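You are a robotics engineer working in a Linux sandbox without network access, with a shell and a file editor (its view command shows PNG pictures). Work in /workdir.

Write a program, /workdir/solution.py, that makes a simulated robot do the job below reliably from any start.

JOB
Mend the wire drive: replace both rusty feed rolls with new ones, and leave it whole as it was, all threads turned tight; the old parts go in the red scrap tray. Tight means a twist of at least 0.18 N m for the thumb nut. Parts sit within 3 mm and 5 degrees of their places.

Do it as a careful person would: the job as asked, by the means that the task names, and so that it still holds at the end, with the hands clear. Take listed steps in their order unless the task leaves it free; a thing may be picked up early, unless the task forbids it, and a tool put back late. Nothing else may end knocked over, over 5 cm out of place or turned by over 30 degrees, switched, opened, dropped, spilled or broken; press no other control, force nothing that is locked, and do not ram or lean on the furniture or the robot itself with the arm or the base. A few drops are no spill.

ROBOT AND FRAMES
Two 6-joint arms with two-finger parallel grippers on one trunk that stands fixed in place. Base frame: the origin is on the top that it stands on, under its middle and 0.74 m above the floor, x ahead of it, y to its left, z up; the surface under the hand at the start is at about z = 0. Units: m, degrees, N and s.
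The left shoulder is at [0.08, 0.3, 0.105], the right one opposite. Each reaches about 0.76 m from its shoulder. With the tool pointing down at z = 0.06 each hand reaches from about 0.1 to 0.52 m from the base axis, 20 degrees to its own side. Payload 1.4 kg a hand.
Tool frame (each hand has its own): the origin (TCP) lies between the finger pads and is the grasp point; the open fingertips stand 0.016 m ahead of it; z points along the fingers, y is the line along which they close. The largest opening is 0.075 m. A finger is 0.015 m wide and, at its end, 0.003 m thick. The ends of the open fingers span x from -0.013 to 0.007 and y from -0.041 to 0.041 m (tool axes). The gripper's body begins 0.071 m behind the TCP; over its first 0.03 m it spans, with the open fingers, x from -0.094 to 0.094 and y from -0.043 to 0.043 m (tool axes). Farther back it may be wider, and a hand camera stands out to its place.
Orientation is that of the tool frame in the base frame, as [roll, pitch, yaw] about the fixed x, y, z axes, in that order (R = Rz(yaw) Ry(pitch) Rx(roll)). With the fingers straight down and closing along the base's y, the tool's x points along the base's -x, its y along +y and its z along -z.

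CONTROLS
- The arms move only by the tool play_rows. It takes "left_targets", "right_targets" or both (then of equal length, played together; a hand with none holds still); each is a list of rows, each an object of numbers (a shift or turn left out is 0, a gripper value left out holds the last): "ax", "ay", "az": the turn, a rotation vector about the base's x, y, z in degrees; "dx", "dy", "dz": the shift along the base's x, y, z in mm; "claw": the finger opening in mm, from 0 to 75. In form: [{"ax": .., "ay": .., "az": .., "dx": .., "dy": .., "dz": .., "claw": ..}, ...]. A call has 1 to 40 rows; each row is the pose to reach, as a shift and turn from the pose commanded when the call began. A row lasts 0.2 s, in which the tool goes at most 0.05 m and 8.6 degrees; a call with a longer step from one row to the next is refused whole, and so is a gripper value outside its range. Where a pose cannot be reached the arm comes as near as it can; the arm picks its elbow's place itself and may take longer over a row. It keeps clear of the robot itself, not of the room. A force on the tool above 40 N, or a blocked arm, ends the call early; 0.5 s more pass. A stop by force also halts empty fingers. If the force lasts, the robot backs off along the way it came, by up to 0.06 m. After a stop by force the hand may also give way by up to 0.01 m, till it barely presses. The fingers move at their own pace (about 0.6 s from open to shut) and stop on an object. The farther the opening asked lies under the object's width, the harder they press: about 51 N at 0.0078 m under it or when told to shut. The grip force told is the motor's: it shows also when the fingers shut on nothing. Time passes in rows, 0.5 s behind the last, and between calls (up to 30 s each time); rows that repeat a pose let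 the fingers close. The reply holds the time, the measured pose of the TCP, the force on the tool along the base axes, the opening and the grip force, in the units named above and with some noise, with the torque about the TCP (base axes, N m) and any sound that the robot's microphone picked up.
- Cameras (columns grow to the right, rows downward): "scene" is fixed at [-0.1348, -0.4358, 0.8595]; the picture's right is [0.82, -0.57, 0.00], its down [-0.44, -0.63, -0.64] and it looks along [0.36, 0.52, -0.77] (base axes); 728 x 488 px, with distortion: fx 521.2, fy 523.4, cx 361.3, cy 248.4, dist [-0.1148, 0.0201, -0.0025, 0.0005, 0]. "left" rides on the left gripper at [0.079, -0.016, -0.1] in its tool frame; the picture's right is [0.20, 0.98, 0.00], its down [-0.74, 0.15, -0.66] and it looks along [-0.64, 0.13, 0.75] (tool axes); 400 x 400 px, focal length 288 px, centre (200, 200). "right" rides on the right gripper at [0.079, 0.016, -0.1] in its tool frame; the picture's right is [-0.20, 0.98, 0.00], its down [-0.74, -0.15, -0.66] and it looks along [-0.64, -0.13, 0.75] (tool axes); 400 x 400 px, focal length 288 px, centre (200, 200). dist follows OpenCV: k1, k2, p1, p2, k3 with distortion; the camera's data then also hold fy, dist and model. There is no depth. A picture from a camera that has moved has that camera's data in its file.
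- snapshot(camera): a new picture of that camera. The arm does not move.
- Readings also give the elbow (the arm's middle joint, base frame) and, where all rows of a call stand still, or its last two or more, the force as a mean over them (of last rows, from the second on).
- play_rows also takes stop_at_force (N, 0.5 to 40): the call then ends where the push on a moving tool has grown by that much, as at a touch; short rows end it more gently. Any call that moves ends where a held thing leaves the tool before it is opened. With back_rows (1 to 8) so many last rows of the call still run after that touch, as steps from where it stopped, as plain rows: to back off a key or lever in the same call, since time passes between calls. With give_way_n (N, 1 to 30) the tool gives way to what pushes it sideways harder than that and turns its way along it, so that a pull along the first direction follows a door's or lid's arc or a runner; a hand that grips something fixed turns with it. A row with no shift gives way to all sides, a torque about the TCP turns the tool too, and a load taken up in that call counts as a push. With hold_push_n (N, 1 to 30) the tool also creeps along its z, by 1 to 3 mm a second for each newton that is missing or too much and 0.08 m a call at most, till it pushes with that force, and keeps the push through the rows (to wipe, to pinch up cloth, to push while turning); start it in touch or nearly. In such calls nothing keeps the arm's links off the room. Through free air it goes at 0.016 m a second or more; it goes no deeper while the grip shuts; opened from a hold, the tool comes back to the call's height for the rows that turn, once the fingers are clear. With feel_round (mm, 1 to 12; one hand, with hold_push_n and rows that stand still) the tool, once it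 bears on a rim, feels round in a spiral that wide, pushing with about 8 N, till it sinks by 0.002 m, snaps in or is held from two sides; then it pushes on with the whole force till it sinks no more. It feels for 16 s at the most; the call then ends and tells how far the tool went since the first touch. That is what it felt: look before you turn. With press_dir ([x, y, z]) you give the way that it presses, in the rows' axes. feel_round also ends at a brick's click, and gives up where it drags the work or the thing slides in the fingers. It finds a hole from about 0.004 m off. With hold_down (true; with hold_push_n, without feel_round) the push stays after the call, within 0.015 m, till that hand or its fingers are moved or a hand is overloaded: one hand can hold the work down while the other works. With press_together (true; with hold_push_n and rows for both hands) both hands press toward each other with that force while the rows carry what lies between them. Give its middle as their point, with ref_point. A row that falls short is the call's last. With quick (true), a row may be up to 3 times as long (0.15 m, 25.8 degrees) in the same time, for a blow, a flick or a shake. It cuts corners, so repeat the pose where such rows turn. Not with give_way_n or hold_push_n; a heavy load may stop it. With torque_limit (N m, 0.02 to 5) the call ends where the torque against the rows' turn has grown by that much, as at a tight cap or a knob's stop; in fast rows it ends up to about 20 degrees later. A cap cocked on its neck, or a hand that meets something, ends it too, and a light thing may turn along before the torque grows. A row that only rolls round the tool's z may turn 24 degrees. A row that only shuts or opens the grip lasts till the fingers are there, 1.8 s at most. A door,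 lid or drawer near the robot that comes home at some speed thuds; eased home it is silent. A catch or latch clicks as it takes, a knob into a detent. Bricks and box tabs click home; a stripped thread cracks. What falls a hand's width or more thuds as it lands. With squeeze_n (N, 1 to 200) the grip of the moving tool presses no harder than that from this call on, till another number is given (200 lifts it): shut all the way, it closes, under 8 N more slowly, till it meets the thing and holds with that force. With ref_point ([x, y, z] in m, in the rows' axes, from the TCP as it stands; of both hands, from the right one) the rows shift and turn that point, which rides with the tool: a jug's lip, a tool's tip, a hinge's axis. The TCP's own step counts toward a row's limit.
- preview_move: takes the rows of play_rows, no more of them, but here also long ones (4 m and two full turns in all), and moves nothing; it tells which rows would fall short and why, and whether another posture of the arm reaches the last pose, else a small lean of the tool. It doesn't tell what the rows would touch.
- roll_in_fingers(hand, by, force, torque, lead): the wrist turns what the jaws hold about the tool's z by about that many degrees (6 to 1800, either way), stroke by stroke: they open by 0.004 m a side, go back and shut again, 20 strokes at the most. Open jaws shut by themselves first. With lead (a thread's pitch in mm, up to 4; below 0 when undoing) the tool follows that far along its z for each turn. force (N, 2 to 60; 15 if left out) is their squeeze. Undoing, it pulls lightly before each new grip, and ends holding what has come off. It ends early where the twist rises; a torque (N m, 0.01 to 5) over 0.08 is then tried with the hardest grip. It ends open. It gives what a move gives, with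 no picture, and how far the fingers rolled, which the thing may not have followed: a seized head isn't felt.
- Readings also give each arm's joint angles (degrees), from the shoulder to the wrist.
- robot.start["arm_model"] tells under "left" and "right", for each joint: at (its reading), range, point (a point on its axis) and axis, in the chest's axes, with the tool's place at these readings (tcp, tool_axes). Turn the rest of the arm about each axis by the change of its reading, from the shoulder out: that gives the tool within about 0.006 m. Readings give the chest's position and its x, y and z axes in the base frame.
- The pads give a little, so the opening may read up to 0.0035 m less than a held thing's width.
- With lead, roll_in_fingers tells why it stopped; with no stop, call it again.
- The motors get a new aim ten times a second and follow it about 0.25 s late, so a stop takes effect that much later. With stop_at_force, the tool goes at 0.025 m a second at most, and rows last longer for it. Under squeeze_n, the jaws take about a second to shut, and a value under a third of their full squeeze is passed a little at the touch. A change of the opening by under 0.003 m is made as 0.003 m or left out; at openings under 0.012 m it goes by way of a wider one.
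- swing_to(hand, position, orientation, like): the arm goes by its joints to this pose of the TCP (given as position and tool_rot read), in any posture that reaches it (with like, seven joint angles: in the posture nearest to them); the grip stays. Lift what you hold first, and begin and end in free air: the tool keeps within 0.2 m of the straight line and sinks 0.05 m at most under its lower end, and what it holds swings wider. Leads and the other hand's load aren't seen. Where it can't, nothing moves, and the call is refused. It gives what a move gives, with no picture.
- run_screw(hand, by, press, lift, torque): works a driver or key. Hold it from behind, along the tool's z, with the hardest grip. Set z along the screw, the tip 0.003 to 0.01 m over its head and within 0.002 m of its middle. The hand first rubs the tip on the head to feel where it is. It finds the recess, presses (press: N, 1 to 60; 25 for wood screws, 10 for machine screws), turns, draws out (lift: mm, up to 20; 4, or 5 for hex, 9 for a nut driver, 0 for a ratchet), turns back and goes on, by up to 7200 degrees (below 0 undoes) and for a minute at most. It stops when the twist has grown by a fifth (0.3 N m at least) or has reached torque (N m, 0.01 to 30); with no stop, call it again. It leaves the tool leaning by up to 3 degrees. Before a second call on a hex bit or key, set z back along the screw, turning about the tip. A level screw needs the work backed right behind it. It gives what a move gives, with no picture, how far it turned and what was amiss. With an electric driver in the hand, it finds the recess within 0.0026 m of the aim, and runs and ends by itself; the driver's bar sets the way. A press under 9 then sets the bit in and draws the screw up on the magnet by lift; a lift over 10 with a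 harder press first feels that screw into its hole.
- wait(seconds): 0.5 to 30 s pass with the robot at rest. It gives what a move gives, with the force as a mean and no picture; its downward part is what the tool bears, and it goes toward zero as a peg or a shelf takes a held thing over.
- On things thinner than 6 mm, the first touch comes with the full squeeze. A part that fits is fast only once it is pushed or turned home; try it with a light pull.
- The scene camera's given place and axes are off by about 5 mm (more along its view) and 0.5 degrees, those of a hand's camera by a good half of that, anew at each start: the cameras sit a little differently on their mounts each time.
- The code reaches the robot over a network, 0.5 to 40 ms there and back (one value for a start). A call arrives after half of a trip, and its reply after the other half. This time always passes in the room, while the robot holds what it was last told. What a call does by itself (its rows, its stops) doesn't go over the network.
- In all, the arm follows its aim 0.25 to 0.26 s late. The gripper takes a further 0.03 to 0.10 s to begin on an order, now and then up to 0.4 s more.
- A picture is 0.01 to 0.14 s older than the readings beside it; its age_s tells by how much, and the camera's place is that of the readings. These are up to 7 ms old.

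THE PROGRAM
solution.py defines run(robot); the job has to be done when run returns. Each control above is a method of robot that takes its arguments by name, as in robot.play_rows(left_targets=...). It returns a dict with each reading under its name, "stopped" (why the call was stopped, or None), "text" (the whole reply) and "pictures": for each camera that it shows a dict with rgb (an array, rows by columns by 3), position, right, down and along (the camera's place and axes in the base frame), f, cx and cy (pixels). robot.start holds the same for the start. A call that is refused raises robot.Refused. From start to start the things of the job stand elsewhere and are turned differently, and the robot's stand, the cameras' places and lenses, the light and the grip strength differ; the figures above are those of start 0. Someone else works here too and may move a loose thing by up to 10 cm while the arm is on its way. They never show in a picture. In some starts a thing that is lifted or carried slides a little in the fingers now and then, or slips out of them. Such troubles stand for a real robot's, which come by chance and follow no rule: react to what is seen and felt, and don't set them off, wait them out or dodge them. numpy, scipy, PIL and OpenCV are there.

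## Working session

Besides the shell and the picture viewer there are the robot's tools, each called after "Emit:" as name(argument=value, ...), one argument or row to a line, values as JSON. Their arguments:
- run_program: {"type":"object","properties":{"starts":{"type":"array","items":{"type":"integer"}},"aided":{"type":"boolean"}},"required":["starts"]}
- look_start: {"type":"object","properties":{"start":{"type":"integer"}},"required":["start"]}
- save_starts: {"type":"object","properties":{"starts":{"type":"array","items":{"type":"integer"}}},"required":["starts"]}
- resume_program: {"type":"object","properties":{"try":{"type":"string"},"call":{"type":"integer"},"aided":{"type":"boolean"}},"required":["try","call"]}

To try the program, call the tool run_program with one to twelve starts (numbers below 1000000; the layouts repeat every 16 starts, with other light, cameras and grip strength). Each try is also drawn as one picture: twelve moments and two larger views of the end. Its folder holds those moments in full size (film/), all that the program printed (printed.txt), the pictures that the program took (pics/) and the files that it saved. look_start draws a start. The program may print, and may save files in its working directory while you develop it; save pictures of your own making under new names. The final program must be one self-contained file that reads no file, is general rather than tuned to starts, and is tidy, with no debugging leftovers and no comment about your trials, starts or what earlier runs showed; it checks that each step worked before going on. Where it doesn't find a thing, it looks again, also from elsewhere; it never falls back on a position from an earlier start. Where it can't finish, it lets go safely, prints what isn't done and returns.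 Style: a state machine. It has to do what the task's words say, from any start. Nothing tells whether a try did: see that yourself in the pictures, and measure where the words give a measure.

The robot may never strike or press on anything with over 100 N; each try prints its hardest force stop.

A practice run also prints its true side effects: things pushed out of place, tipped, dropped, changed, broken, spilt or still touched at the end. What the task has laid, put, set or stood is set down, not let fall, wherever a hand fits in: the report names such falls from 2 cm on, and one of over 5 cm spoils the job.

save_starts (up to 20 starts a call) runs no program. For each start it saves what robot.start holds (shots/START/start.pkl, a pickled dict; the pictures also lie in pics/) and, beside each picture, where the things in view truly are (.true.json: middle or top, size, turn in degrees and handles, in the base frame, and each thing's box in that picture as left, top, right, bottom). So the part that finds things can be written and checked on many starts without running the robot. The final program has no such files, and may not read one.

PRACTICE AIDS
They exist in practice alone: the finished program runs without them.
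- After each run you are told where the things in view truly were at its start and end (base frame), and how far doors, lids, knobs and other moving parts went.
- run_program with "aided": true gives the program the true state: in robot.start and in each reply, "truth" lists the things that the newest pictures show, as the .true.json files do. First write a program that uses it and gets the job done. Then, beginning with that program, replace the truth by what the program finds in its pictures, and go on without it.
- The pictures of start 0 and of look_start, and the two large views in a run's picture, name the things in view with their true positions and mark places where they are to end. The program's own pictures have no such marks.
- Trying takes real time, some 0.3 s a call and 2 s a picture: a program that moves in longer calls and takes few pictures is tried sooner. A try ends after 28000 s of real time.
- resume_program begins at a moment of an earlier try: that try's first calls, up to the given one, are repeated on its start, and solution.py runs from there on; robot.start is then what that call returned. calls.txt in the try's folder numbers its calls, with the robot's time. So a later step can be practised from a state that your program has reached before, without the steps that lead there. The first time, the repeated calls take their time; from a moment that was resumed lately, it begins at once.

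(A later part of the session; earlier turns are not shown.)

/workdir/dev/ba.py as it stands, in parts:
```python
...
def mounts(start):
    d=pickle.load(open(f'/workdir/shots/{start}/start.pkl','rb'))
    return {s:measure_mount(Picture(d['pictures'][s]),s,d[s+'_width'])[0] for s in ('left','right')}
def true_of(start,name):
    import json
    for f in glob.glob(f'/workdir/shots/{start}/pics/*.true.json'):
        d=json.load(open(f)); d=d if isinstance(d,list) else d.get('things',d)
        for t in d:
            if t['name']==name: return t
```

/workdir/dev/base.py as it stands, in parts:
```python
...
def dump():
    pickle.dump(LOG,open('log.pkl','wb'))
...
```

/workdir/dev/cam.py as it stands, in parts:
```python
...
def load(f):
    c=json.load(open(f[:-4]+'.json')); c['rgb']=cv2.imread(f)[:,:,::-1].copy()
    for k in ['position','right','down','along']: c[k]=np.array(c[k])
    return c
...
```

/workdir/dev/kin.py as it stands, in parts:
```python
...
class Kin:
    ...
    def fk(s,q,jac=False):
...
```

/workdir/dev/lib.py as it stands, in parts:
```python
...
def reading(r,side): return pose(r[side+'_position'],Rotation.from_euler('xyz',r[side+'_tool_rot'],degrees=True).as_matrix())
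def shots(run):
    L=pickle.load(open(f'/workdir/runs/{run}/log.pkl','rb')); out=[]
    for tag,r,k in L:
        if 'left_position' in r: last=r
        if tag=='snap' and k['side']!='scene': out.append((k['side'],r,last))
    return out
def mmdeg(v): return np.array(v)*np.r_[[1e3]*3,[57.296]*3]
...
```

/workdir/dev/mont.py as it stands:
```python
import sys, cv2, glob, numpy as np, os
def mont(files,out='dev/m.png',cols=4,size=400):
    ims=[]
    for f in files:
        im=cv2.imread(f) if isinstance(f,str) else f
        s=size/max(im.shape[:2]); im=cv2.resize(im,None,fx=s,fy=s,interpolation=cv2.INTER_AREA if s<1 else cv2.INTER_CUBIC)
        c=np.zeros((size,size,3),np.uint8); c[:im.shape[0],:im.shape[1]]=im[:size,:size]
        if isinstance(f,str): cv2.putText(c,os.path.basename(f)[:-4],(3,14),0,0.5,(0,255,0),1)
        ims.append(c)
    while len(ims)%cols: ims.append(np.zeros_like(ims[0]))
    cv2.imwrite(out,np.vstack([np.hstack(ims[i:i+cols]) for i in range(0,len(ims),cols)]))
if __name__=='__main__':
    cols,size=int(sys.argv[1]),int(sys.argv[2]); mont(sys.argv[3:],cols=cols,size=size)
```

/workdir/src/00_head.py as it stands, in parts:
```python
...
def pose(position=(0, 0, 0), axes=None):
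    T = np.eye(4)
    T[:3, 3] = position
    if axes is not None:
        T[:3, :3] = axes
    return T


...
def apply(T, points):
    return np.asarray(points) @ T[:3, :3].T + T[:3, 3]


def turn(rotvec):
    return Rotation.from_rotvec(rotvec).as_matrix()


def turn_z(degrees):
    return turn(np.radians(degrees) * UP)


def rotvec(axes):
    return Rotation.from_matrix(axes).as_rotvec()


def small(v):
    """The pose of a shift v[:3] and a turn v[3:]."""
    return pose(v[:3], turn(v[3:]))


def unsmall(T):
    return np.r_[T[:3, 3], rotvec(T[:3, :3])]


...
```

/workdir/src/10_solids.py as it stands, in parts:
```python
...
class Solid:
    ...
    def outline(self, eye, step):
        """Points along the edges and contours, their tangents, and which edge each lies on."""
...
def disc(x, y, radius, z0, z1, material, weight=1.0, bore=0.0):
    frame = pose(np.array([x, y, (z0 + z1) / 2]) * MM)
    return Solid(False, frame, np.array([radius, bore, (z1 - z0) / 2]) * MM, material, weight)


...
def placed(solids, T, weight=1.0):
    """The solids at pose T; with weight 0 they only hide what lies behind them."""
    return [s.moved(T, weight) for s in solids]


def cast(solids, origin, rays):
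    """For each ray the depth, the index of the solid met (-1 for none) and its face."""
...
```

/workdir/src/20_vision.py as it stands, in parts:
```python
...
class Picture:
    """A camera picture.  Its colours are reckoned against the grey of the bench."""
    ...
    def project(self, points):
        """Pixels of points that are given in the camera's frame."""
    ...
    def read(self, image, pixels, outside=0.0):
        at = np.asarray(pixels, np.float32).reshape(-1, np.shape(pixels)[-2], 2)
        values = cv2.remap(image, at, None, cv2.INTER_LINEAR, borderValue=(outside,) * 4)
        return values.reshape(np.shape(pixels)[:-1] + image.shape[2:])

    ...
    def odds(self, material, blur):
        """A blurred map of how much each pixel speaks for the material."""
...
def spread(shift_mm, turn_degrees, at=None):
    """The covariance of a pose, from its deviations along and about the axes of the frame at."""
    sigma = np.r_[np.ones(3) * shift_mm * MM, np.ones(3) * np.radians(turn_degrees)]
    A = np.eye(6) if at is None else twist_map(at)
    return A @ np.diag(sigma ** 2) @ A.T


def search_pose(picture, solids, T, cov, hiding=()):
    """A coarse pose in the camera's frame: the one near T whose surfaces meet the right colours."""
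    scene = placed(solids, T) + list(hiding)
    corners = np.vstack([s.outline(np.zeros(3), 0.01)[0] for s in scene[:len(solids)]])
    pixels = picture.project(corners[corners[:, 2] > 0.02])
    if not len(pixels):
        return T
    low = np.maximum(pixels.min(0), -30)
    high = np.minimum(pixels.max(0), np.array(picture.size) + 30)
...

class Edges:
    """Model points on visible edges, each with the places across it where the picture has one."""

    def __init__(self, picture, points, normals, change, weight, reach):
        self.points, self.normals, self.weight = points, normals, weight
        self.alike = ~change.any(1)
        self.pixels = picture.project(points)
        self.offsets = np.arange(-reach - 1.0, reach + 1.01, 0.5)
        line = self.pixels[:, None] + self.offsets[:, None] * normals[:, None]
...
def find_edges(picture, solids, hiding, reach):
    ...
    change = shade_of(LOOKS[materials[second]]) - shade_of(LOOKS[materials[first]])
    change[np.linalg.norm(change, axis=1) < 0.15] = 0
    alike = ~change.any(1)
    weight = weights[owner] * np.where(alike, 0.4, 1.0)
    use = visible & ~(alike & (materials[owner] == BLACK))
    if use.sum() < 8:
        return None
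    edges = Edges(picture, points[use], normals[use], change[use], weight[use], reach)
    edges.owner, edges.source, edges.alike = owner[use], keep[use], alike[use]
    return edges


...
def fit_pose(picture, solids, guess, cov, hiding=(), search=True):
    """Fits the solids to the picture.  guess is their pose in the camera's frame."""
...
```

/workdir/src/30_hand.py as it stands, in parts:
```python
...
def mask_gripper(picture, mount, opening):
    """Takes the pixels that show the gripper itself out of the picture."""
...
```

View /workdir/dev/m.png

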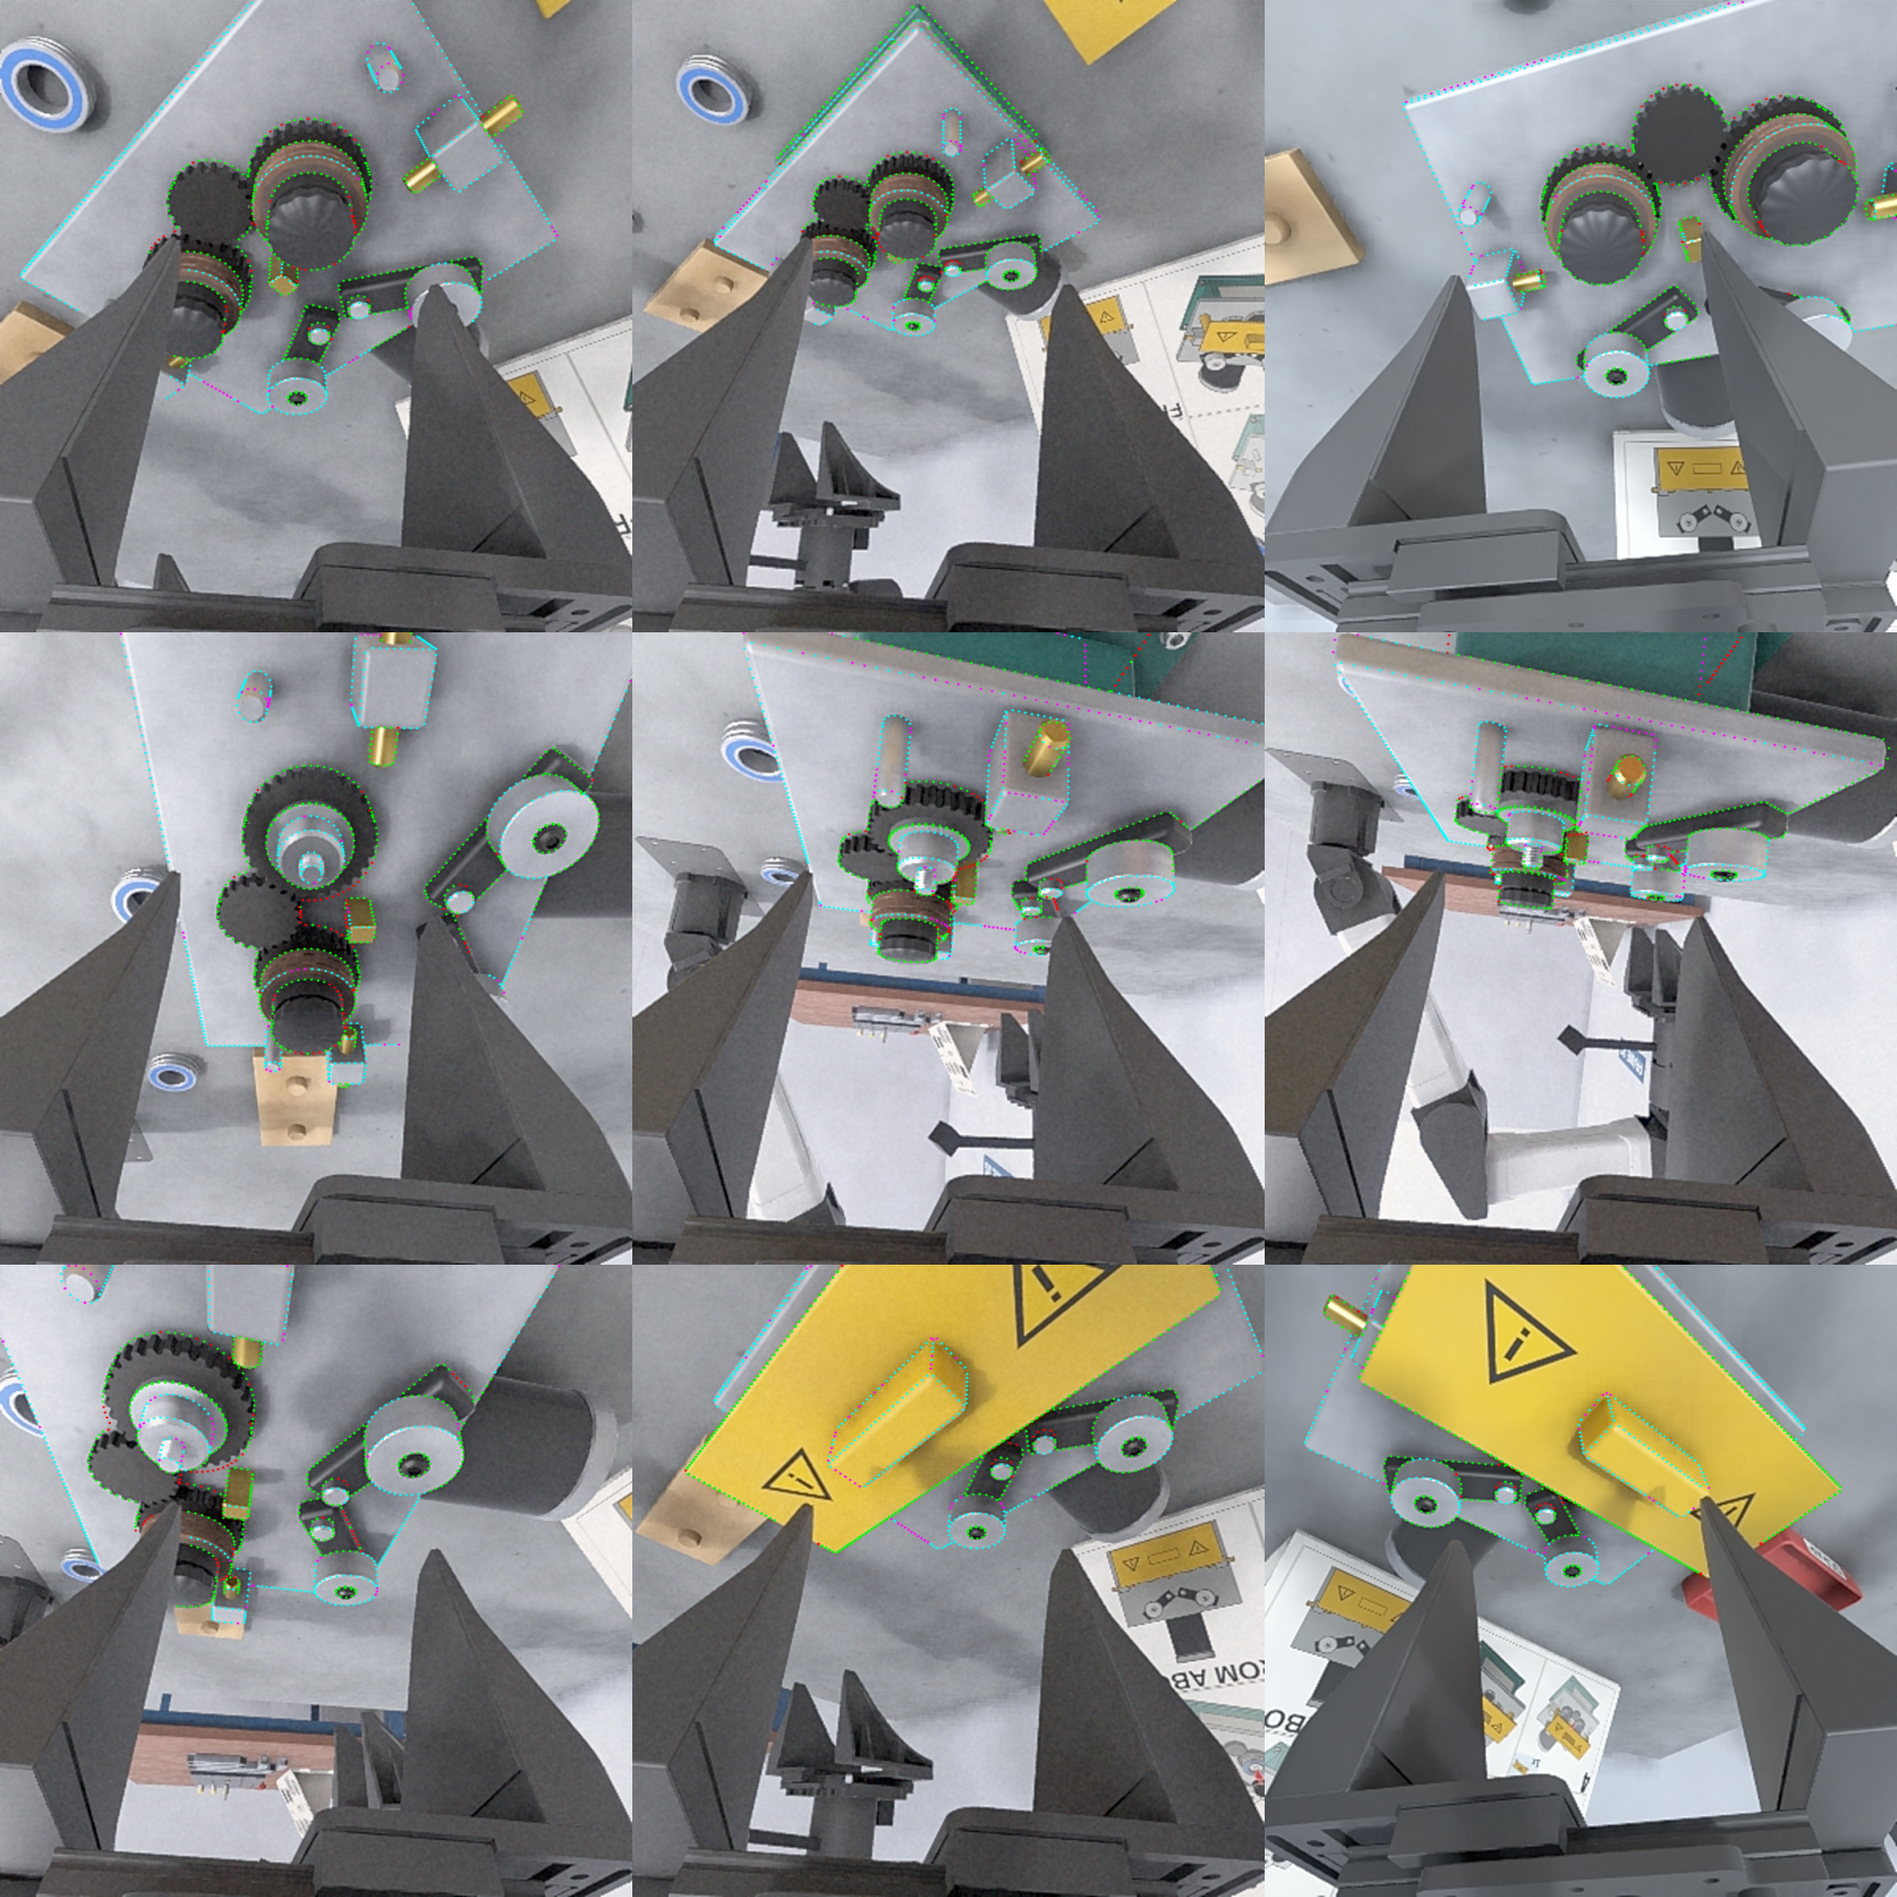

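```bash
cd /workdir; cat > src/15_parts.py <<'EOF'
# ---------------------------------------------------------------------------
# The parts (mm).  The drive's frame lies on the bench under the middle of the
# guard, with x toward the motor.  A loose part's frame lies in its underside.
# ---------------------------------------------------------------------------

SHAFT_X, SHAFT_Y = 16.0, 33.0
GUARD_SEAT, ROLL_SEAT, NUT_SEAT = 78.0, 90.0, 102.0
HUB_TOP, STUD_TOP, PIN_TOP, PIN_Y = 100.0, 109.0, 102.0, 78.0


def drive_body():
    solids = [box(37.4, 0, 149.3, 189.7, 68.8, 76.2, STEEL, 0.5),
              box(36.1, 0, 9.3, 7.4, 78, 97, YELLOW),
              disc(-3.2, 0, 16.2, 78, 86.1, BLACK, 0.5),
              box(34.7, 0, 114.6, 149.4, 0, 0.1, GREEN, 0.3),
              box(32, 0, 104.6, 104.6, 0, 68.8, GREEN, 0),
              rod((125, 0, 35), ALONG_X, 28, 110, BLACK, 0)]
    for s in (1, -1):
        x, y = SHAFT_X, s * SHAFT_Y
        solids += [disc(0, s * 78.4, 3.9, 78, 101, STEEL, 0.3),
                   box(36.2, s * 83.2, 17.1, 17.5, 78, 102.4, STEEL, 0.3),
                   rod((36.2, s * 83.3, 93.6), ALONG_Y, 3.6, 40.6, YELLOW),
                   disc(x, y, 22.9, 78, 89, BLACK, 0.5),
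                   disc(x, y, 15, 89, 89.6, STEEL),
                   disc(x, y, 10.8, 89.6, 99.6, STEEL, 0.5),
                   disc(x, y, 3.2, 99.6, 108, STEEL, 0.3),
                   box(84.2, s * 32.9, 62.5, 16, 79.7, 88, BLACK, yaw=s * 60),
                   disc(72.2, s * 12.1, 4.8, 88, 92.7, STEEL),
                   disc(90.2, s * 43.3, 14.9, 88.6, 101.8, STEEL),
                   disc(90.2, s * 43.3, 4.8, 101.8, 102.7, BLACK)]
    return solids


DRIVE = drive_body()
GUARD = [box(0, 0, 72.2, 176.5, 46.2, 46.5, YELLOW), box(0, 0, 14.5, 49, 46.5, 64.7, YELLOW, 0.3),
         disc(0, PIN_Y, 7.5, 0, 46.2, YELLOW), disc(0, -PIN_Y, 7.5, 0, 46.2, YELLOW)]
OLD_ROLL = [disc(0, 0, 20, 0, 12, RUST, bore=11.2)]
NEW_ROLL = [disc(0, 0, 20, 0, 12, STEEL, 0.5, bore=11.2), disc(0, 0, 18, 11.9, 12.05, BLUE, bore=13)]
NUT = [disc(0, 0, 14.4, 0, 14.4, BLACK)]


def on_shaft(sign, height):
    return pose(np.array([SHAFT_X, sign * SHAFT_Y, height]) * MM)


GUARD_HOME = pose([0, 0, GUARD_SEAT * MM])


EOF
python3 - <<'EOF'
s=open('src/20_vision.py').read()
a=s.index('def search_pose'); b=s.index('class Edges')
s=s[:a]+'''def colour_probes(picture, solids, T, hiding):
    """For each material: points of the model that should show it (weight > 0) or not (< 0)."""
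    own = placed(solids, T)
    corners = np.vstack([s.outline(np.zeros(3), 0.01)[0] for s in own])
    pixels = picture.project(corners[corners[:, 2] > 0.02])
    if not len(pixels):
        return []
    margin = 0.15 * np.ptp(np.clip(pixels, 0, picture.size), axis=0).max() + 2
    low = np.maximum(pixels.min(0) - margin, -60)
    high = np.minimum(pixels.max(0) + margin, np.array(picture.size) + 60)
    if (high - low < 4).any():
        return []
    step = np.sqrt(np.prod(high - low) / 5000)
    grid = np.stack(np.meshgrid(*(np.arange(a, b, step) for a, b in zip(low, high))), -1)
    rays = picture.rays(grid)
    depth, index, _ = cast(own + list(hiding), np.zeros(3), rays)
    inside = (index >= 0) & (index < len(own))
    if not inside.any():
        return []
    distance, nearest = ndimage.distance_transform_edt(~inside.reshape(grid.shape[:2]), return_indices=True)
    depth = depth.reshape(grid.shape[:2])[tuple(nearest)].ravel()
    around = np.flatnonzero((index < 0) & (distance.ravel() * step < margin))
    random = np.random.default_rng(0)
    probes = []
    for material in {s.material for s in solids if s.weight > 0}:
        on = np.flatnonzero(np.isin(index, [i for i, s in enumerate(solids) if s.material == material]))
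        if len(on) < 4:
            continue
        groups = [(on, 1.0)] + ([(around, -0.7)] if material != STEEL and len(around) else [])
        for group, sign in groups:
            group = random.permutation(group)[:150]
            probes.append((material, apply(inv(T), rays[group] * depth[group, None]), sign * np.sqrt(len(on))))
    return probes


def search_pose(picture, solids, T, cov, hiding=()):
    """A coarse pose in the camera's frame: the one near T whose surfaces meet the right colours."""
    random = np.random.default_rng(0)
    root = np.linalg.cholesky(cov)
    mean, scatter = np.zeros(6), 1.2 * np.eye(6)
    for blurs in ((6, 5, 4), (3, 2, 1.5, 1.5)):
        probes = colour_probes(picture, solids, T @ small(root @ mean), hiding)
        for blur in blurs if probes else ():
            draws = mean + random.standard_normal((700, 6)) @ scatter.T
            motions = draws @ root.T
            axes, origins = T[:3, :3] @ turn(motions[:, 3:]), apply(T, motions[:, :3])
            score = np.zeros(len(draws))
            for material, points, weight in probes:
                pixels = picture.project(points @ axes.transpose(0, 2, 1) + origins[:, None])
                score += weight * picture.read(picture.odds(material, blur), pixels).mean(1)
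            score = score / sum(abs(p[2]) for p in probes) - 0.001 * (draws ** 2).sum(1)
            best = draws[np.argsort(-score)[:35]]
            mean = best.mean(0)
            scatter = np.linalg.cholesky(1.5 * np.cov(best.T) + 0.1 * scatter @ scatter.T)
    return T @ small(root @ mean)


'''+s[b:]
s=s.replace("edges.owner, edges.source, edges.alike = owner[use], keep[use], alike[use]","edges.owner = owner[use]")
open('src/20_vision.py','w').write(s)
EOF
cat > dev/t5.py <<'EOF'
exec(open('dev/lib.py').read()); exec(open('dev/ba.py').read())
views=[]
def full(rolls=(1,1),guard=False):
    S=list(DRIVE)
    for s,r in zip((1,-1),rolls):
        if r: S+=placed(OLD_ROLL,on_shaft(s,90))+placed(NUT,on_shaft(s,102))
    return S+(placed(GUARD,GUARD_HOME) if guard else [])
def add(run,start,model,sel=lambda i:True):
    M=mounts(start); D=pose(np.array(true_of(start,'roll guard')['centre'])*[1,1,0])
    for i,(side,r,last) in enumerate(shots(run)):
        if not sel(i) or last[side+'_width']<0.07: continue
        pic=Picture(r['pictures'][side]); mask_gripper(pic,M[side],last[side+'_width'])
        tool=reading(last,side); G=inv(tool@M[side])@D; cov=spread(10,3.5,inv(D)@tool)
        f=fit_pose(pic,model,G,cov)
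        if f.count>20:
            print('%.2f'%f.agreement,end=' ')
            views.append(dict(start=start,side=side,T=f.T,info=f.info,ag=f.agreement,tool=tool,q=np.array(last[side+'_joint angles']),M=M[side],D=D,given=pic.given,run=run))
    print()
add('004_start0',0,full())
add('008_start0',0,full((0,1)),lambda i:i>=3)
for s in (0,1,2,3,4,8): add(f'011_start{s}',s,full(guard=True))
pickle.dump(views,open('dev/views.pkl','wb'))
EOF
time python3 dev/t5.py; python3 -c "
import pickle,pprint
d=pickle.load(open('/workdir/shots/0/start.pkl','rb')); pprint.pprint(d['arm_model'],width=200,compact=True)
d=pickle.load(open('/workdir/shots/3/start.pkl','rb')); pprint.pprint(d['arm_model']['left'],width=200,compact=True); print([k for k in d]); print(d['chest position'])"
```

```text
0.74 0.78 0.74 0.69 0.66 0.70 0.75 0.75 0.74 0.76 0.76 0.72 0.75 0.74 0.73 0.76 0.73 0.69 0.62 0.71 0.75 0.74 0.73 0.75 0.77 0.71 0.72 0.72 
0.74 0.77 0.72 0.70 0.72 0.73 0.72 0.75 0.74 0.74 0.71 
0.82 0.81 0.83 0.84 0.82 0.83 0.83 0.82 0.83 0.81 0.82 0.76 0.77 0.77 
0.81 0.79 0.82 0.83 0.83 0.82 0.82 0.82 0.83 0.81 0.82 0.77 0.80 0.81 
0.82 0.46 0.82 0.83 0.83 0.78 0.82 0.79 0.80 0.79 0.82 0.73 0.76 0.75 
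0.80 0.79 0.71 0.82 0.82 0.76 0.81 0.83 0.84 0.81 0.84 0.78 0.83 0.82 
0.81 0.79 0.82 0.82 0.83 0.77 0.81 0.82 0.81 0.80 0.83 0.76 0.75 0.76 
0.49 0.37 0.83 0.82 0.82 0.79 0.81 0.82 0.82 0.79 0.82 0.73 0.82 0.80 
{'left': {'at': [0.4, 25.86, 0.0, 76.38, 79.38, 89.76, 0.42],
          'axis': [[0.0, 0.0, -1.0], [0.007, 1.0, 0.0], [0.0, 0.0, 0.0], [0.007, 1.0, 0.0], [0.007, 1.0, 0.0], [0.9996, -0.007, -0.0283], [0.0283, 0.0039, 0.9996]],
          'point': [[0.06, 0.3, -0.0409], [0.08, 0.2998, 0.0], [0.08, 0.2998, 0.0], [0.1951, 0.299, 0.2376], [0.4473, 0.2973, 0.2443], [0.4847, 0.297, 0.1692], [0.4442, 0.2972, 0.135]],
          'range': [[-148.0, 173.0], [-88.0, 118.0], [0.0, 0.0], [2.0, 175.0], [-88.0, 88.0], [2.0, 178.0], [-118.0, 118.0]],
          'slides': [False, False, False, False, False, False, False],
          'tcp': [0.3965, 0.2966, 0.0053],
          'tool_axes': [[-0.9996, -0.0004, 0.0283], [-0.0005, 1.0, -0.0039], [-0.0283, -0.0039, -0.9996]]},
 'right': {'at': [0.44, 26.64, 0.0, 73.61, 81.6, 89.84, 0.22],
           'axis': [[0.0, 0.0, 1.0], [-0.0076, 1.0, 0.0], [0.0, 0.0, 0.0], [-0.0076, 1.0, 0.0], [-0.0076, 1.0, 0.0], [-0.9995, -0.0076, 0.0322], [-0.0322, 0.0026, -0.9995]],
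           'point': [[0.06, -0.3, -0.0409], [0.08, -0.2998, 0.0], [0.08, -0.2998, 0.0], [0.1983, -0.2989, 0.236], [0.4501, -0.297, 0.2515], [0.4872, -0.2968, 0.1762], [0.4466, -0.297, 0.1422]],
           'range': [[-148.0, 173.0], [-88.0, 118.0], [0.0, 0.0], [2.0, 175.0], [-88.0, 88.0], [2.0, 178.0], [-118.0, 118.0]],
           'slides': [False, False, False, False, False, False, False],
           'tcp': [0.3984, -0.2968, 0.0127],
           'tool_axes': [[-0.9995, -0.0037, 0.0322], [-0.0037, 1.0, 0.0027], [-0.0322, 0.0026, -0.9995]]}}
{'at': [0.38, 25.68, 0.0, 78.75, 76.73, 89.74, 0.34],
 'axis': [[0.0, 0.0, -1.0], [0.0067, 1.0, 0.0], [0.0, 0.0, 0.0], [0.0067, 1.0, 0.0], [0.0067, 1.0, 0.0], [0.9998, -0.0067, -0.0202], [0.0203, 0.0044, 0.9998]],
 'point': [[0.06, 0.3, -0.0409], [0.08, 0.2998, 0.0], [0.08, 0.2998, 0.0], [0.1944, 0.2991, 0.238], [0.4466, 0.2974, 0.235], [0.4846, 0.2972, 0.1602], [0.4444, 0.2973, 0.1257]],
 'range': [[-148.0, 173.0], [-88.0, 118.0], [0.0, 0.0], [2.0, 175.0], [-88.0, 88.0], [2.0, 178.0], [-118.0, 118.0]],
 'slides': [False, False, False, False, False, False, False],
 'tcp': [0.3978, 0.2967, -0.0043],
 'tool_axes': [[-0.9998, 0.0008, 0.0203], [0.0007, 1.0, -0.0044], [-0.0203, -0.0044, -0.9998]]}
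['stopped', 'text', 't', 'left_position', 'left_tool_rot', 'left_contact_force', 'left_torque', 'left_width', 'left_grip_force', 'left_joint angles', 'left_elbow', 'right_position', 'right_tool_rot', 'right_contact_force', 'right_torque', 'right_width', 'right_grip_force', 'right_joint angles', 'right_elbow', 'chest position', 'chest axes', 'pictures', 'arm_model']
[0.0001, 0.0001, 0.105]
real	0m46.450s
user	0m47.148s
sys	0m1.187s
```

```bash
cd /workdir; cat > dev/t6.py <<'EOF'
exec(open('dev/lib.py').read()); exec(open('dev/kin.py').read())
views=[v for v in pickle.load(open('dev/views.pkl','rb')) if v['ag']>0.6]
from scipy.optimize import least_squares
idx=[0,1,3,4,5,6]
for start in (0,1,2,3,4,8):
  d=pickle.load(open(f'shots/{start}/start.pkl','rb'))
  for side in ('left','right'):
    k=Kin(d['arm_model'][side],np.array([0,0,0.105])); V=[v for v in views if v['start']==start and v['side']==side]
    for v in V:
        p,R,J,P=k.fk(v['q'][idx],True); v['J']=J; v['fkerr']=np.r_[v['tool'][:3,3]-p,rotvec(v['tool'][:3,:3]@R.T)]
        v['P']=P; v['p']=p
    if start==0: print('fk err',np.array([mmdeg(v['fkerr']) for v in V]).std(0),np.array([mmdeg(v['fkerr']) for v in V]).mean(0))
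    def res(x,raw=False):
        out=[]
        for v in V:
            q=v['q'][idx]; p0,R0=k.fk(q); p1,R1=k.fk(q+x[:6])
            tool=pose(p1,R1)@inv(pose(p0,R0))@v['tool']
            cam=tool@v['M']@small(x[6:12]*np.r_[[1e-3]*3,[1/57.3]*3])
            if raw:
                true=v['D']@inv(v['T'])@inv(v['M']@small(x[6:12]*np.r_[[1e-3]*3,[1/57.3]*3]))
                out.append(mmdeg(np.r_[true[:3,3]-tool[:3,3],rotvec(true[:3,:3]@tool[:3,:3].T)])); continue
            e=unsmall(inv(v['T'])@inv(cam)@v['D'])
            C=np.linalg.inv(v['info'])*2+spread(0.5,0.1,inv(v['D'])@tool)
            out.append(np.linalg.solve(np.linalg.cholesky(C),e))
        if raw: return np.array(out)
        return np.r_[np.concatenate(out),x[:6]/3,x[6:9]/1.0,x[9:12]/0.3]
    x=least_squares(res,np.zeros(12)).x
    r=res(x,True)
    print(start,side,len(V),'dq',x[:6],'mount',x[6:],'\n     res rms',np.sqrt((r**2).mean(0)),'mean',r.mean(0))
    if start==0 and side=='right':
        for v,e in zip(V,r): print(v['q'][idx],e)
EOF
time python3 dev/t6.py
```

```text
fk err [0.23 0.2  0.19 0.04 0.04 0.05] [-0.02  0.03  0.09 -0.01  0.01  0.01]
0 left 32 dq [ 1.43 -0.57  1.12 -1.88  1.65  0.75] mount [-0.34  0.08 -0.35 -0.13  0.17  0.22] 
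     res rms [1.17 0.85 1.18 0.3  0.35 0.23] mean [-0.58 -0.07 -0.04  0.15 -0.25  0.11]
fk err [0.22 0.21 0.24 0.04 0.04 0.04] [-0.07  0.01 -0.01  0.   -0.01  0.  ]
0 right 21 dq [-2.23  0.88  1.09  1.55 -2.26  1.7 ] mount [ 0.82  1.18 -2.48 -0.06  0.18 -0.05] 
     res rms [1.   0.79 0.86 0.23 0.32 0.29] mean [ 0.03  0.01 -0.1  -0.05 -0.14  0.02]
[53.6 23.5 70.5 85.9 90.1 -0.2] [ 0.75  0.85 -0.07 -0.23 -0.62 -0.28]
[48.5 19.8 75.8 84.5 90.1 47.9] [ 0.12  0.45  0.43 -0.01 -0.33  0.01]
[46.6 13.  84.5 82.7 90.1 86.4] [ 0.08 -0.09  0.87  0.11 -0.33 -0.05]
[ 59.   21.   74.2  85.2  90.1 -40.6] [ 0.78 -1.14 -0.66 -0.4  -0.48 -0.54]
[ 61.7  12.6  86.3  81.3  90.1 -88.2] [ 1.21 -0.6  -0.98 -0.25 -0.54 -0.45]
[ 60.9  28.5  64.   87.1  90.1 -29.8] [-0.1   0.37 -1.07 -0.21 -0.67 -0.16]
[51.8 14.5 77.5 83.3 90.3 -2.6] [-0.03  0.51  0.35 -0.21 -0.34 -0.15]
[45.3 17.9 72.5 81.6 89.7 14.8] [ 0.04  1.74  1.42 -0.24 -0.2   0.1 ]
[45.8 21.4 68.6 78.1 88.9 45.8] [-0.63  0.98  1.36 -0.   -0.17  0.03]
[ 53.3   3.6  83.2  78.4  90.8 -16.6] [ 0.7   0.14  0.22  0.19 -0.08 -0.36]
[52.1 -5.2 91.7 78.5 90.4 -2.2] [ 0.27 -0.42 -0.26  0.04 -0.22  0.35]
[ 54.3 -15.5 113.4  57.4  89.   14.3] [ 2.11 -2.09  0.45  0.04  0.16  0.08]
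[ 53.6 -14.1 116.2  53.4  93.3 -46.8] [2.19 0.43 0.92 0.32 0.37 0.45]
[ 61.8  26.3  66.5  77.3  90.7 -18.5] [-0.21 -0.74 -1.05 -0.42 -0.17 -0.14]
[54.9 14.9 72.7 77.2 89.2  0.3] [-1.35 -0.22 -0.17 -0.   -0.03  0.11]
[48.4 11.5 78.7 75.4 87.3 43. ] [-1.19  0.35  0.85  0.07  0.11  0.41]
[ 62.   11.6  78.3  75.6  90.6 -42.9] [-0.46 -0.13 -0.89 -0.39  0.24 -0.13]
[54.3 -5.9 97.7 58.5 87.7 -0.6] [-0.51  0.62 -0.4  -0.05  0.31  0.66]
[ 65.5  -8.3 103.5  60.   92.4 -79.9] [-0.41 -0.23 -1.03 -0.11  0.15  0.13]
[  64.6  -14.3  110.8   58.7   92.3 -117.6] [-1.77 -0.08 -1.28  0.33 -0.04  0.23]
[  64.8  -14.3  110.8   58.7   92.3 -117.5] [-0.99 -0.56 -1.14  0.32 -0.03  0.04]
1 left 7 dq [ 0.38  0.76  0.03  0.17  1.8  -2.01] mount [-0.02  0.96 -1.16  0.15  0.07  0.1 ] 
     res rms [0.67 0.56 0.65 0.24 0.14 0.15] mean [ 0.07 -0.38  0.16  0.18  0.01  0.02]
1 right 7 dq [ 0.22 -1.14  1.24 -1.46 -0.6  -0.14] mount [-0.46  0.14 -0.64  0.18 -0.31 -0.17] 
     res rms [0.84 0.48 1.02 0.22 0.13 0.29] mean [-0.21  0.08  0.05 -0.11 -0.06 -0.05]
2 left 6 dq [ 1.36 -0.9   0.92 -0.96 -0.02  3.07] mount [-0.08  0.69  0.37  0.01 -0.11 -0.13] 
     res rms [1.02 1.05 1.45 0.25 0.24 0.17] mean [-0.43  0.17 -0.15 -0.05 -0.19  0.  ]
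2 right 7 dq [0.63 0.57 0.39 0.55 2.52 0.37] mount [ 0.41  0.52  0.43  0.31 -0.05 -0.14] 
     res rms [0.8  0.42 0.75 0.11 0.15 0.21] mean [-0.09  0.21  0.01 -0.05 -0.07 -0.03]
3 left 7 dq [-3.6   4.37 -2.36  5.84 -1.57 -1.69] mount [-1.34  0.24 -2.84  0.07 -0.19  0.23] 
     res rms [1.3  1.77 3.05 0.61 0.3  0.21] mean [ 0.41 -0.83  0.51  0.29  0.11  0.05]
3 right 7 dq [ 1.23  0.5  -0.03 -0.16  2.68 -2.31] mount [-0.14  0.27 -0.51  0.18 -0.03 -0.02] 
     res rms [0.66 0.54 0.54 0.18 0.11 0.23] mean [ 0.03  0.21  0.03 -0.07 -0.01 -0.02]
4 left 7 dq [ 0.09 -0.35  0.73 -0.37 -0.62 -0.73] mount [-0.11  0.03 -0.02  0.    0.05  0.08] 
     res rms [0.84 0.58 0.51 0.17 0.2  0.31] mean [-0.16 -0.03 -0.05  0.02 -0.1  -0.01]
4 right 7 dq [ 0.02 -0.03  1.04 -0.23  0.17  1.64] mount [ 0.42  0.72  0.52  0.24 -0.14 -0.19] 
     res rms [0.73 0.56 0.34 0.16 0.15 0.25] mean [-0.06  0.03 -0.05 -0.   -0.05  0.  ]
8 left 5 dq [ 3.93 -1.16  1.08 -2.89  2.82  2.97] mount [ 0.61  1.01  0.6  -0.1   0.05 -0.17] 
     res rms [0.8  1.1  1.5  0.24 0.27 0.15] mean [-0.29  0.21 -0.27 -0.1  -0.16  0.  ]
8 right 7 dq [-1.62  1.73 -0.39  2.76  1.43 -2.93] mount [ 1.21 -0.35 -0.78  0.16  0.2  -0.19] 
     res rms [0.55 0.62 1.14 0.11 0.18 0.22] mean [ 0.04  0.2   0.09 -0.04 -0.03 -0.01]
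real	0m2.870s
user	0m2.995s
sys	0m0.060s
```

```bash
cd /workdir; cat > dev/t7.py <<'EOF'
exec(open('dev/lib.py').read()); exec(open('dev/ba.py').read())
import json
def things(s):
    out={}
    for f in glob.glob(f'/workdir/shots/{s}/pics/*.true.json'):
        d=json.load(open(f)); d=d if isinstance(d,list) else d.get('things',d)
        for t in d: out[(t['name'],tuple(t['centre']))]=t
    return list(out.values())
ims=[]
for l in range(16):
    T={}
    for s in range(l,56,16):
        for t in things(s): T[(t['name'],tuple(np.round(t['centre'],2)))]=t
    im=np.full((480,480,3),230,np.uint8)
    def px(p): return (int(240-p[1]*450),int(400-p[0]*450))
    for t in T.values():
        c=np.array(t['centre']); sz=t['size']; yaw=t['yaw']
        if 'roll' in t['name'] and 'guard' not in t['name']: cv2.circle(im,px(c),9,(255,0,0) if c[2]<0.007 else (255,0,255),2); continue
        R=turn_z(yaw); P=[c+R@np.array([a*sz[0]/2,b*sz[1]/2,0]) for a,b in ((1,1),(1,-1),(-1,-1),(-1,1))]
        cv2.polylines(im,[np.array([px(p) for p in P])],True,{'roll guard':(0,200,200),'red scrap tray':(0,0,255),'peg board':(0,100,200)}.get(t['name'],(0,0,0)),2)
        if t['name']=='roll guard':
            cv2.rectangle(im,px(c+[-0.037,0.095,0]),px(c+[0.112,-0.095,0]),(90,90,90),1); cv2.rectangle(im,px(c+[0.112,0.028,0]),px(c+[0.18,-0.028,0]),(90,90,90),1); g=c
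    for p in ((0,0),(0.06,0.3),(0.06,-0.3)): cv2.circle(im,px(p),18,(0,0,0),1)
    cv2.putText(im,str(l),(5,20),0,0.7,(0,0,0),2); ims.append(im)
    print(l,g[:2],[(np.round(np.array(t['centre'])*1e3).astype(int).tolist(),t['tilt']) for t in T.values() if t['name']=='new feed roll'],[(t['centre'][:2],t['yaw']) for t in T.values() if t['name'] in('peg board','leaflet')], {t['name'] for t in T.values()}-{'peg board','leaflet','new feed roll','roll guard','red scrap tray'})
mont(ims,cols=4,size=480)
EOF
python3 dev/t7.py
```

```text
Traceback (most recent call last):
  File "/workdir/dev/t7.py", line 13, in <module>
    for t in things(s): T[(t['name'],tuple(np.round(t['centre'],2)))]=t
             ~~~~~~^^^
  File "/workdir/dev/t7.py", line 7, in things
    for t in d: out[(t['name'],tuple(t['centre']))]=t
                                     ~^^^^^^^^^^
KeyError: 'centre'
```

View /workdir/dev/m.png

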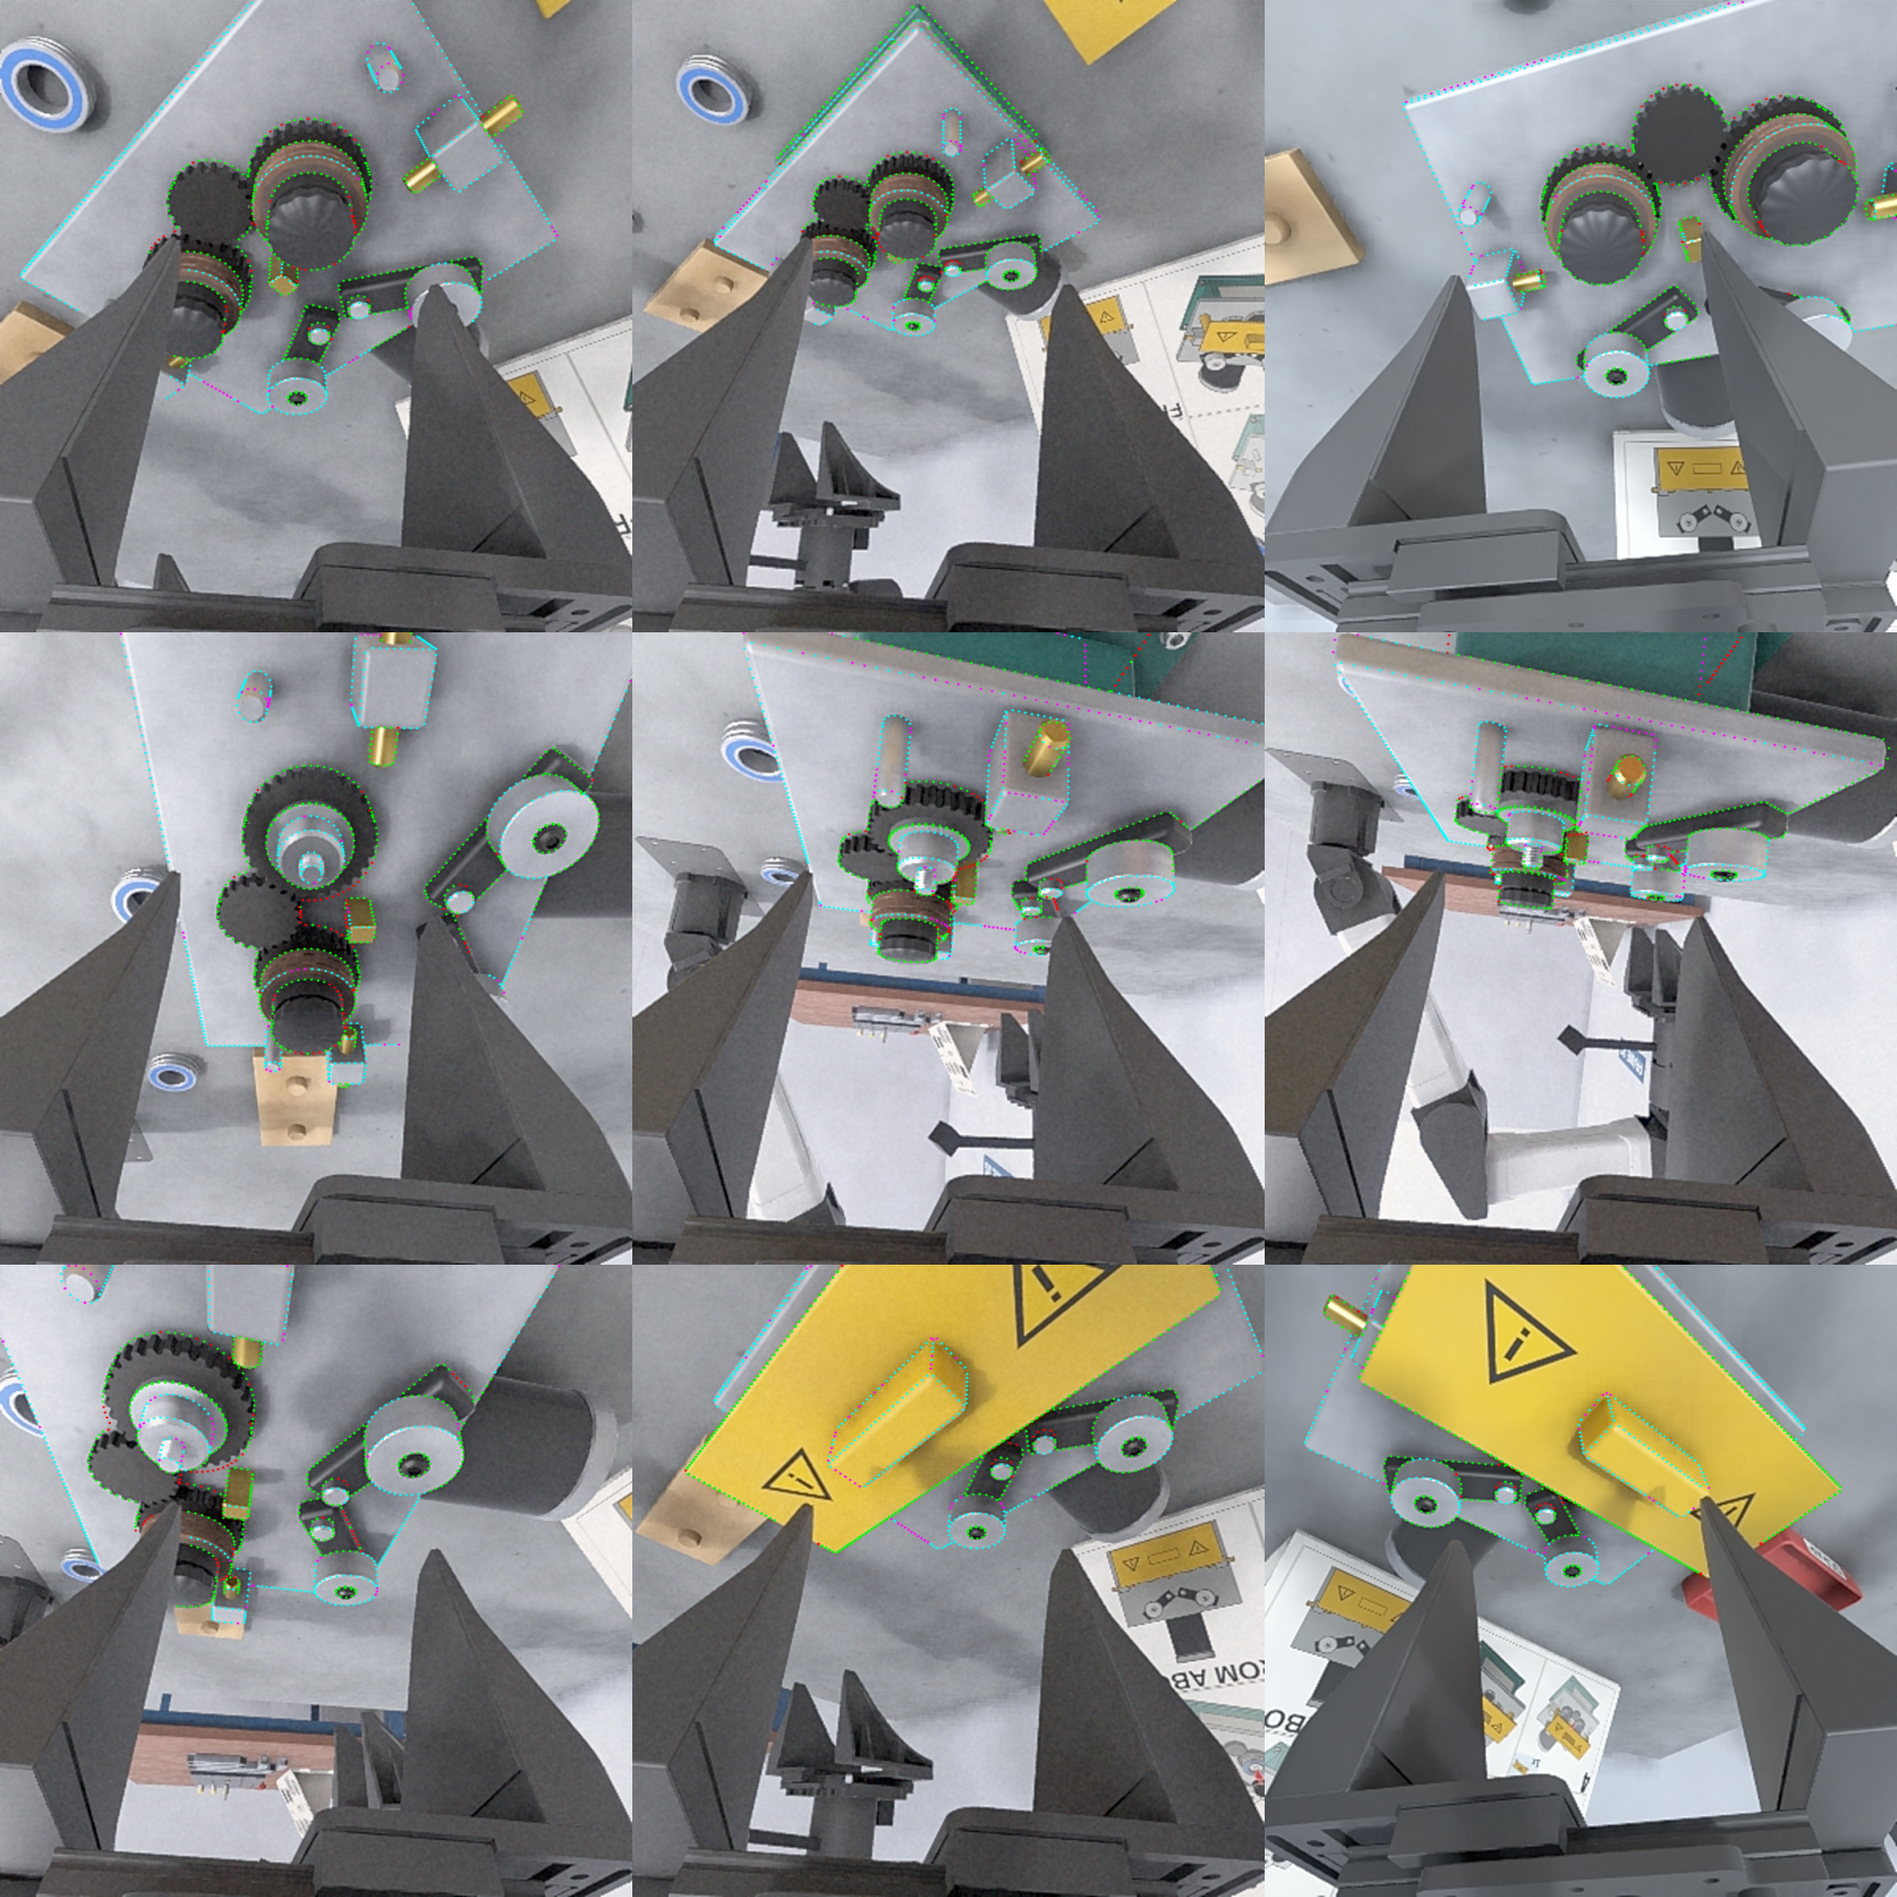

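```bash
cd /workdir; sed -i "s/for t in d: out\[/for t in [t for t in d if 'centre' in t]: out[/; s/mont(ims,cols=4,size=480)/mont(ims,cols=4,size=380)/" dev/t7.py; python3 dev/t7.py && echo ok
```

```text
0 [0.24 0.  ] [([147, -223, 6], 0), ([163, -49, 6], 0)] [([0.25, -0.27], -90.0), ([0.625, 0.11], -100.0)] set()
1 [ 0.29 -0.05] [([433, -290, 6], 0), ([286, -463, 6], 0)] [([0.3, -0.32], -90.0), ([0.67, -0.036], -96.0)] {'rusty feed roll'}
2 [0.19 0.05] [([278, -81, 13], 24), ([101, 72, 6], 0)] [([0.278, -0.174], -67.0), ([0.554, 0.157], -88.0)] {'rusty feed roll'}
3 [0.29 0.  ] [([427, -239, 6], 0), ([227, -132, 6], 0)] [([0.3, -0.27], -90.0), ([0.628, 0.013], -105.0)] {'rusty feed roll', 'thumb nut'}
4 [0.24 0.05] [([213, -101, 6], 0), ([172, -7, 6], 0)] [([0.25, -0.22], -90.0), ([0.55, -0.02], -99.0)] {'rusty feed roll'}
5 [ 0.29 -0.1 ] [([274, -376, 6], 0), ([457, -363, 14], 26)] [([0.409, -0.344], -83.0), ([0.609, 0.008], -72.0)] {'rusty feed roll', 'thumb nut'}
6 [ 0.29 -0.1 ] [([210, -126, 6], 0), ([460, -191, 6], 0)] [([0.3, -0.37], -90.0), ([0.671, -0.204], -86.0)] {'rusty feed roll', 'thumb nut'}
7 [0.29 0.1 ] [([236, -23, 6], 0), ([114, -113, 6], 0)] [([0.3, -0.17], -90.0), ([0.622, 0.18], -76.0)] set()
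8 [0.19 0.  ] [([297, -144, 6], 0), ([86, -119, 6], 0)] [([0.2, -0.27], -90.0), ([0.552, 0.015], -94.0)] set()
9 [ 0.29 -0.05] [([363, -272, 6], 0), ([242, -208, 18], 0)] [([0.189, -0.23], -124.0), ([0.642, -0.156], -87.0)] {'rusty feed roll'}
10 [ 0.29 -0.1 ] [([183, -173, 6], 0), ([427, -313, 6], 0)] [([0.3, -0.37], -90.0), ([0.617, -0.047], -93.0)] set()
11 [0.19 0.1 ] [([114, -105, 6], 0), ([336, 30, 6], 0)] [([0.2, -0.17], -90.0), ([0.54, 0.025], -82.0)] set()
12 [ 0.29 -0.1 ] [([221, -290, 6], 0), ([285, -234, 6], 0)] [([0.3, -0.37], -90.0), ([0.656, -0.046], -91.0)] {'rusty feed roll'}
13 [ 0.29 -0.1 ] [([357, -300, 18], 0), ([393, -416, 6], 0)] [([0.322, -0.291], -130.0), ([0.629, -0.021], -88.0)] {'rusty feed roll'}
14 [0.29 0.  ] [([185, -64, 6], 0), ([335, -149, 6], 0)] [([0.3, -0.27], -90.0), ([0.622, -0.102], -83.0)] {'rusty feed roll'}
15 [0.29 0.  ] [([418, -259, 6], 0), ([118, -153, 6], 0)] [([0.3, -0.27], -90.0), ([0.66, -0.102], -90.0)] set()
ok
```

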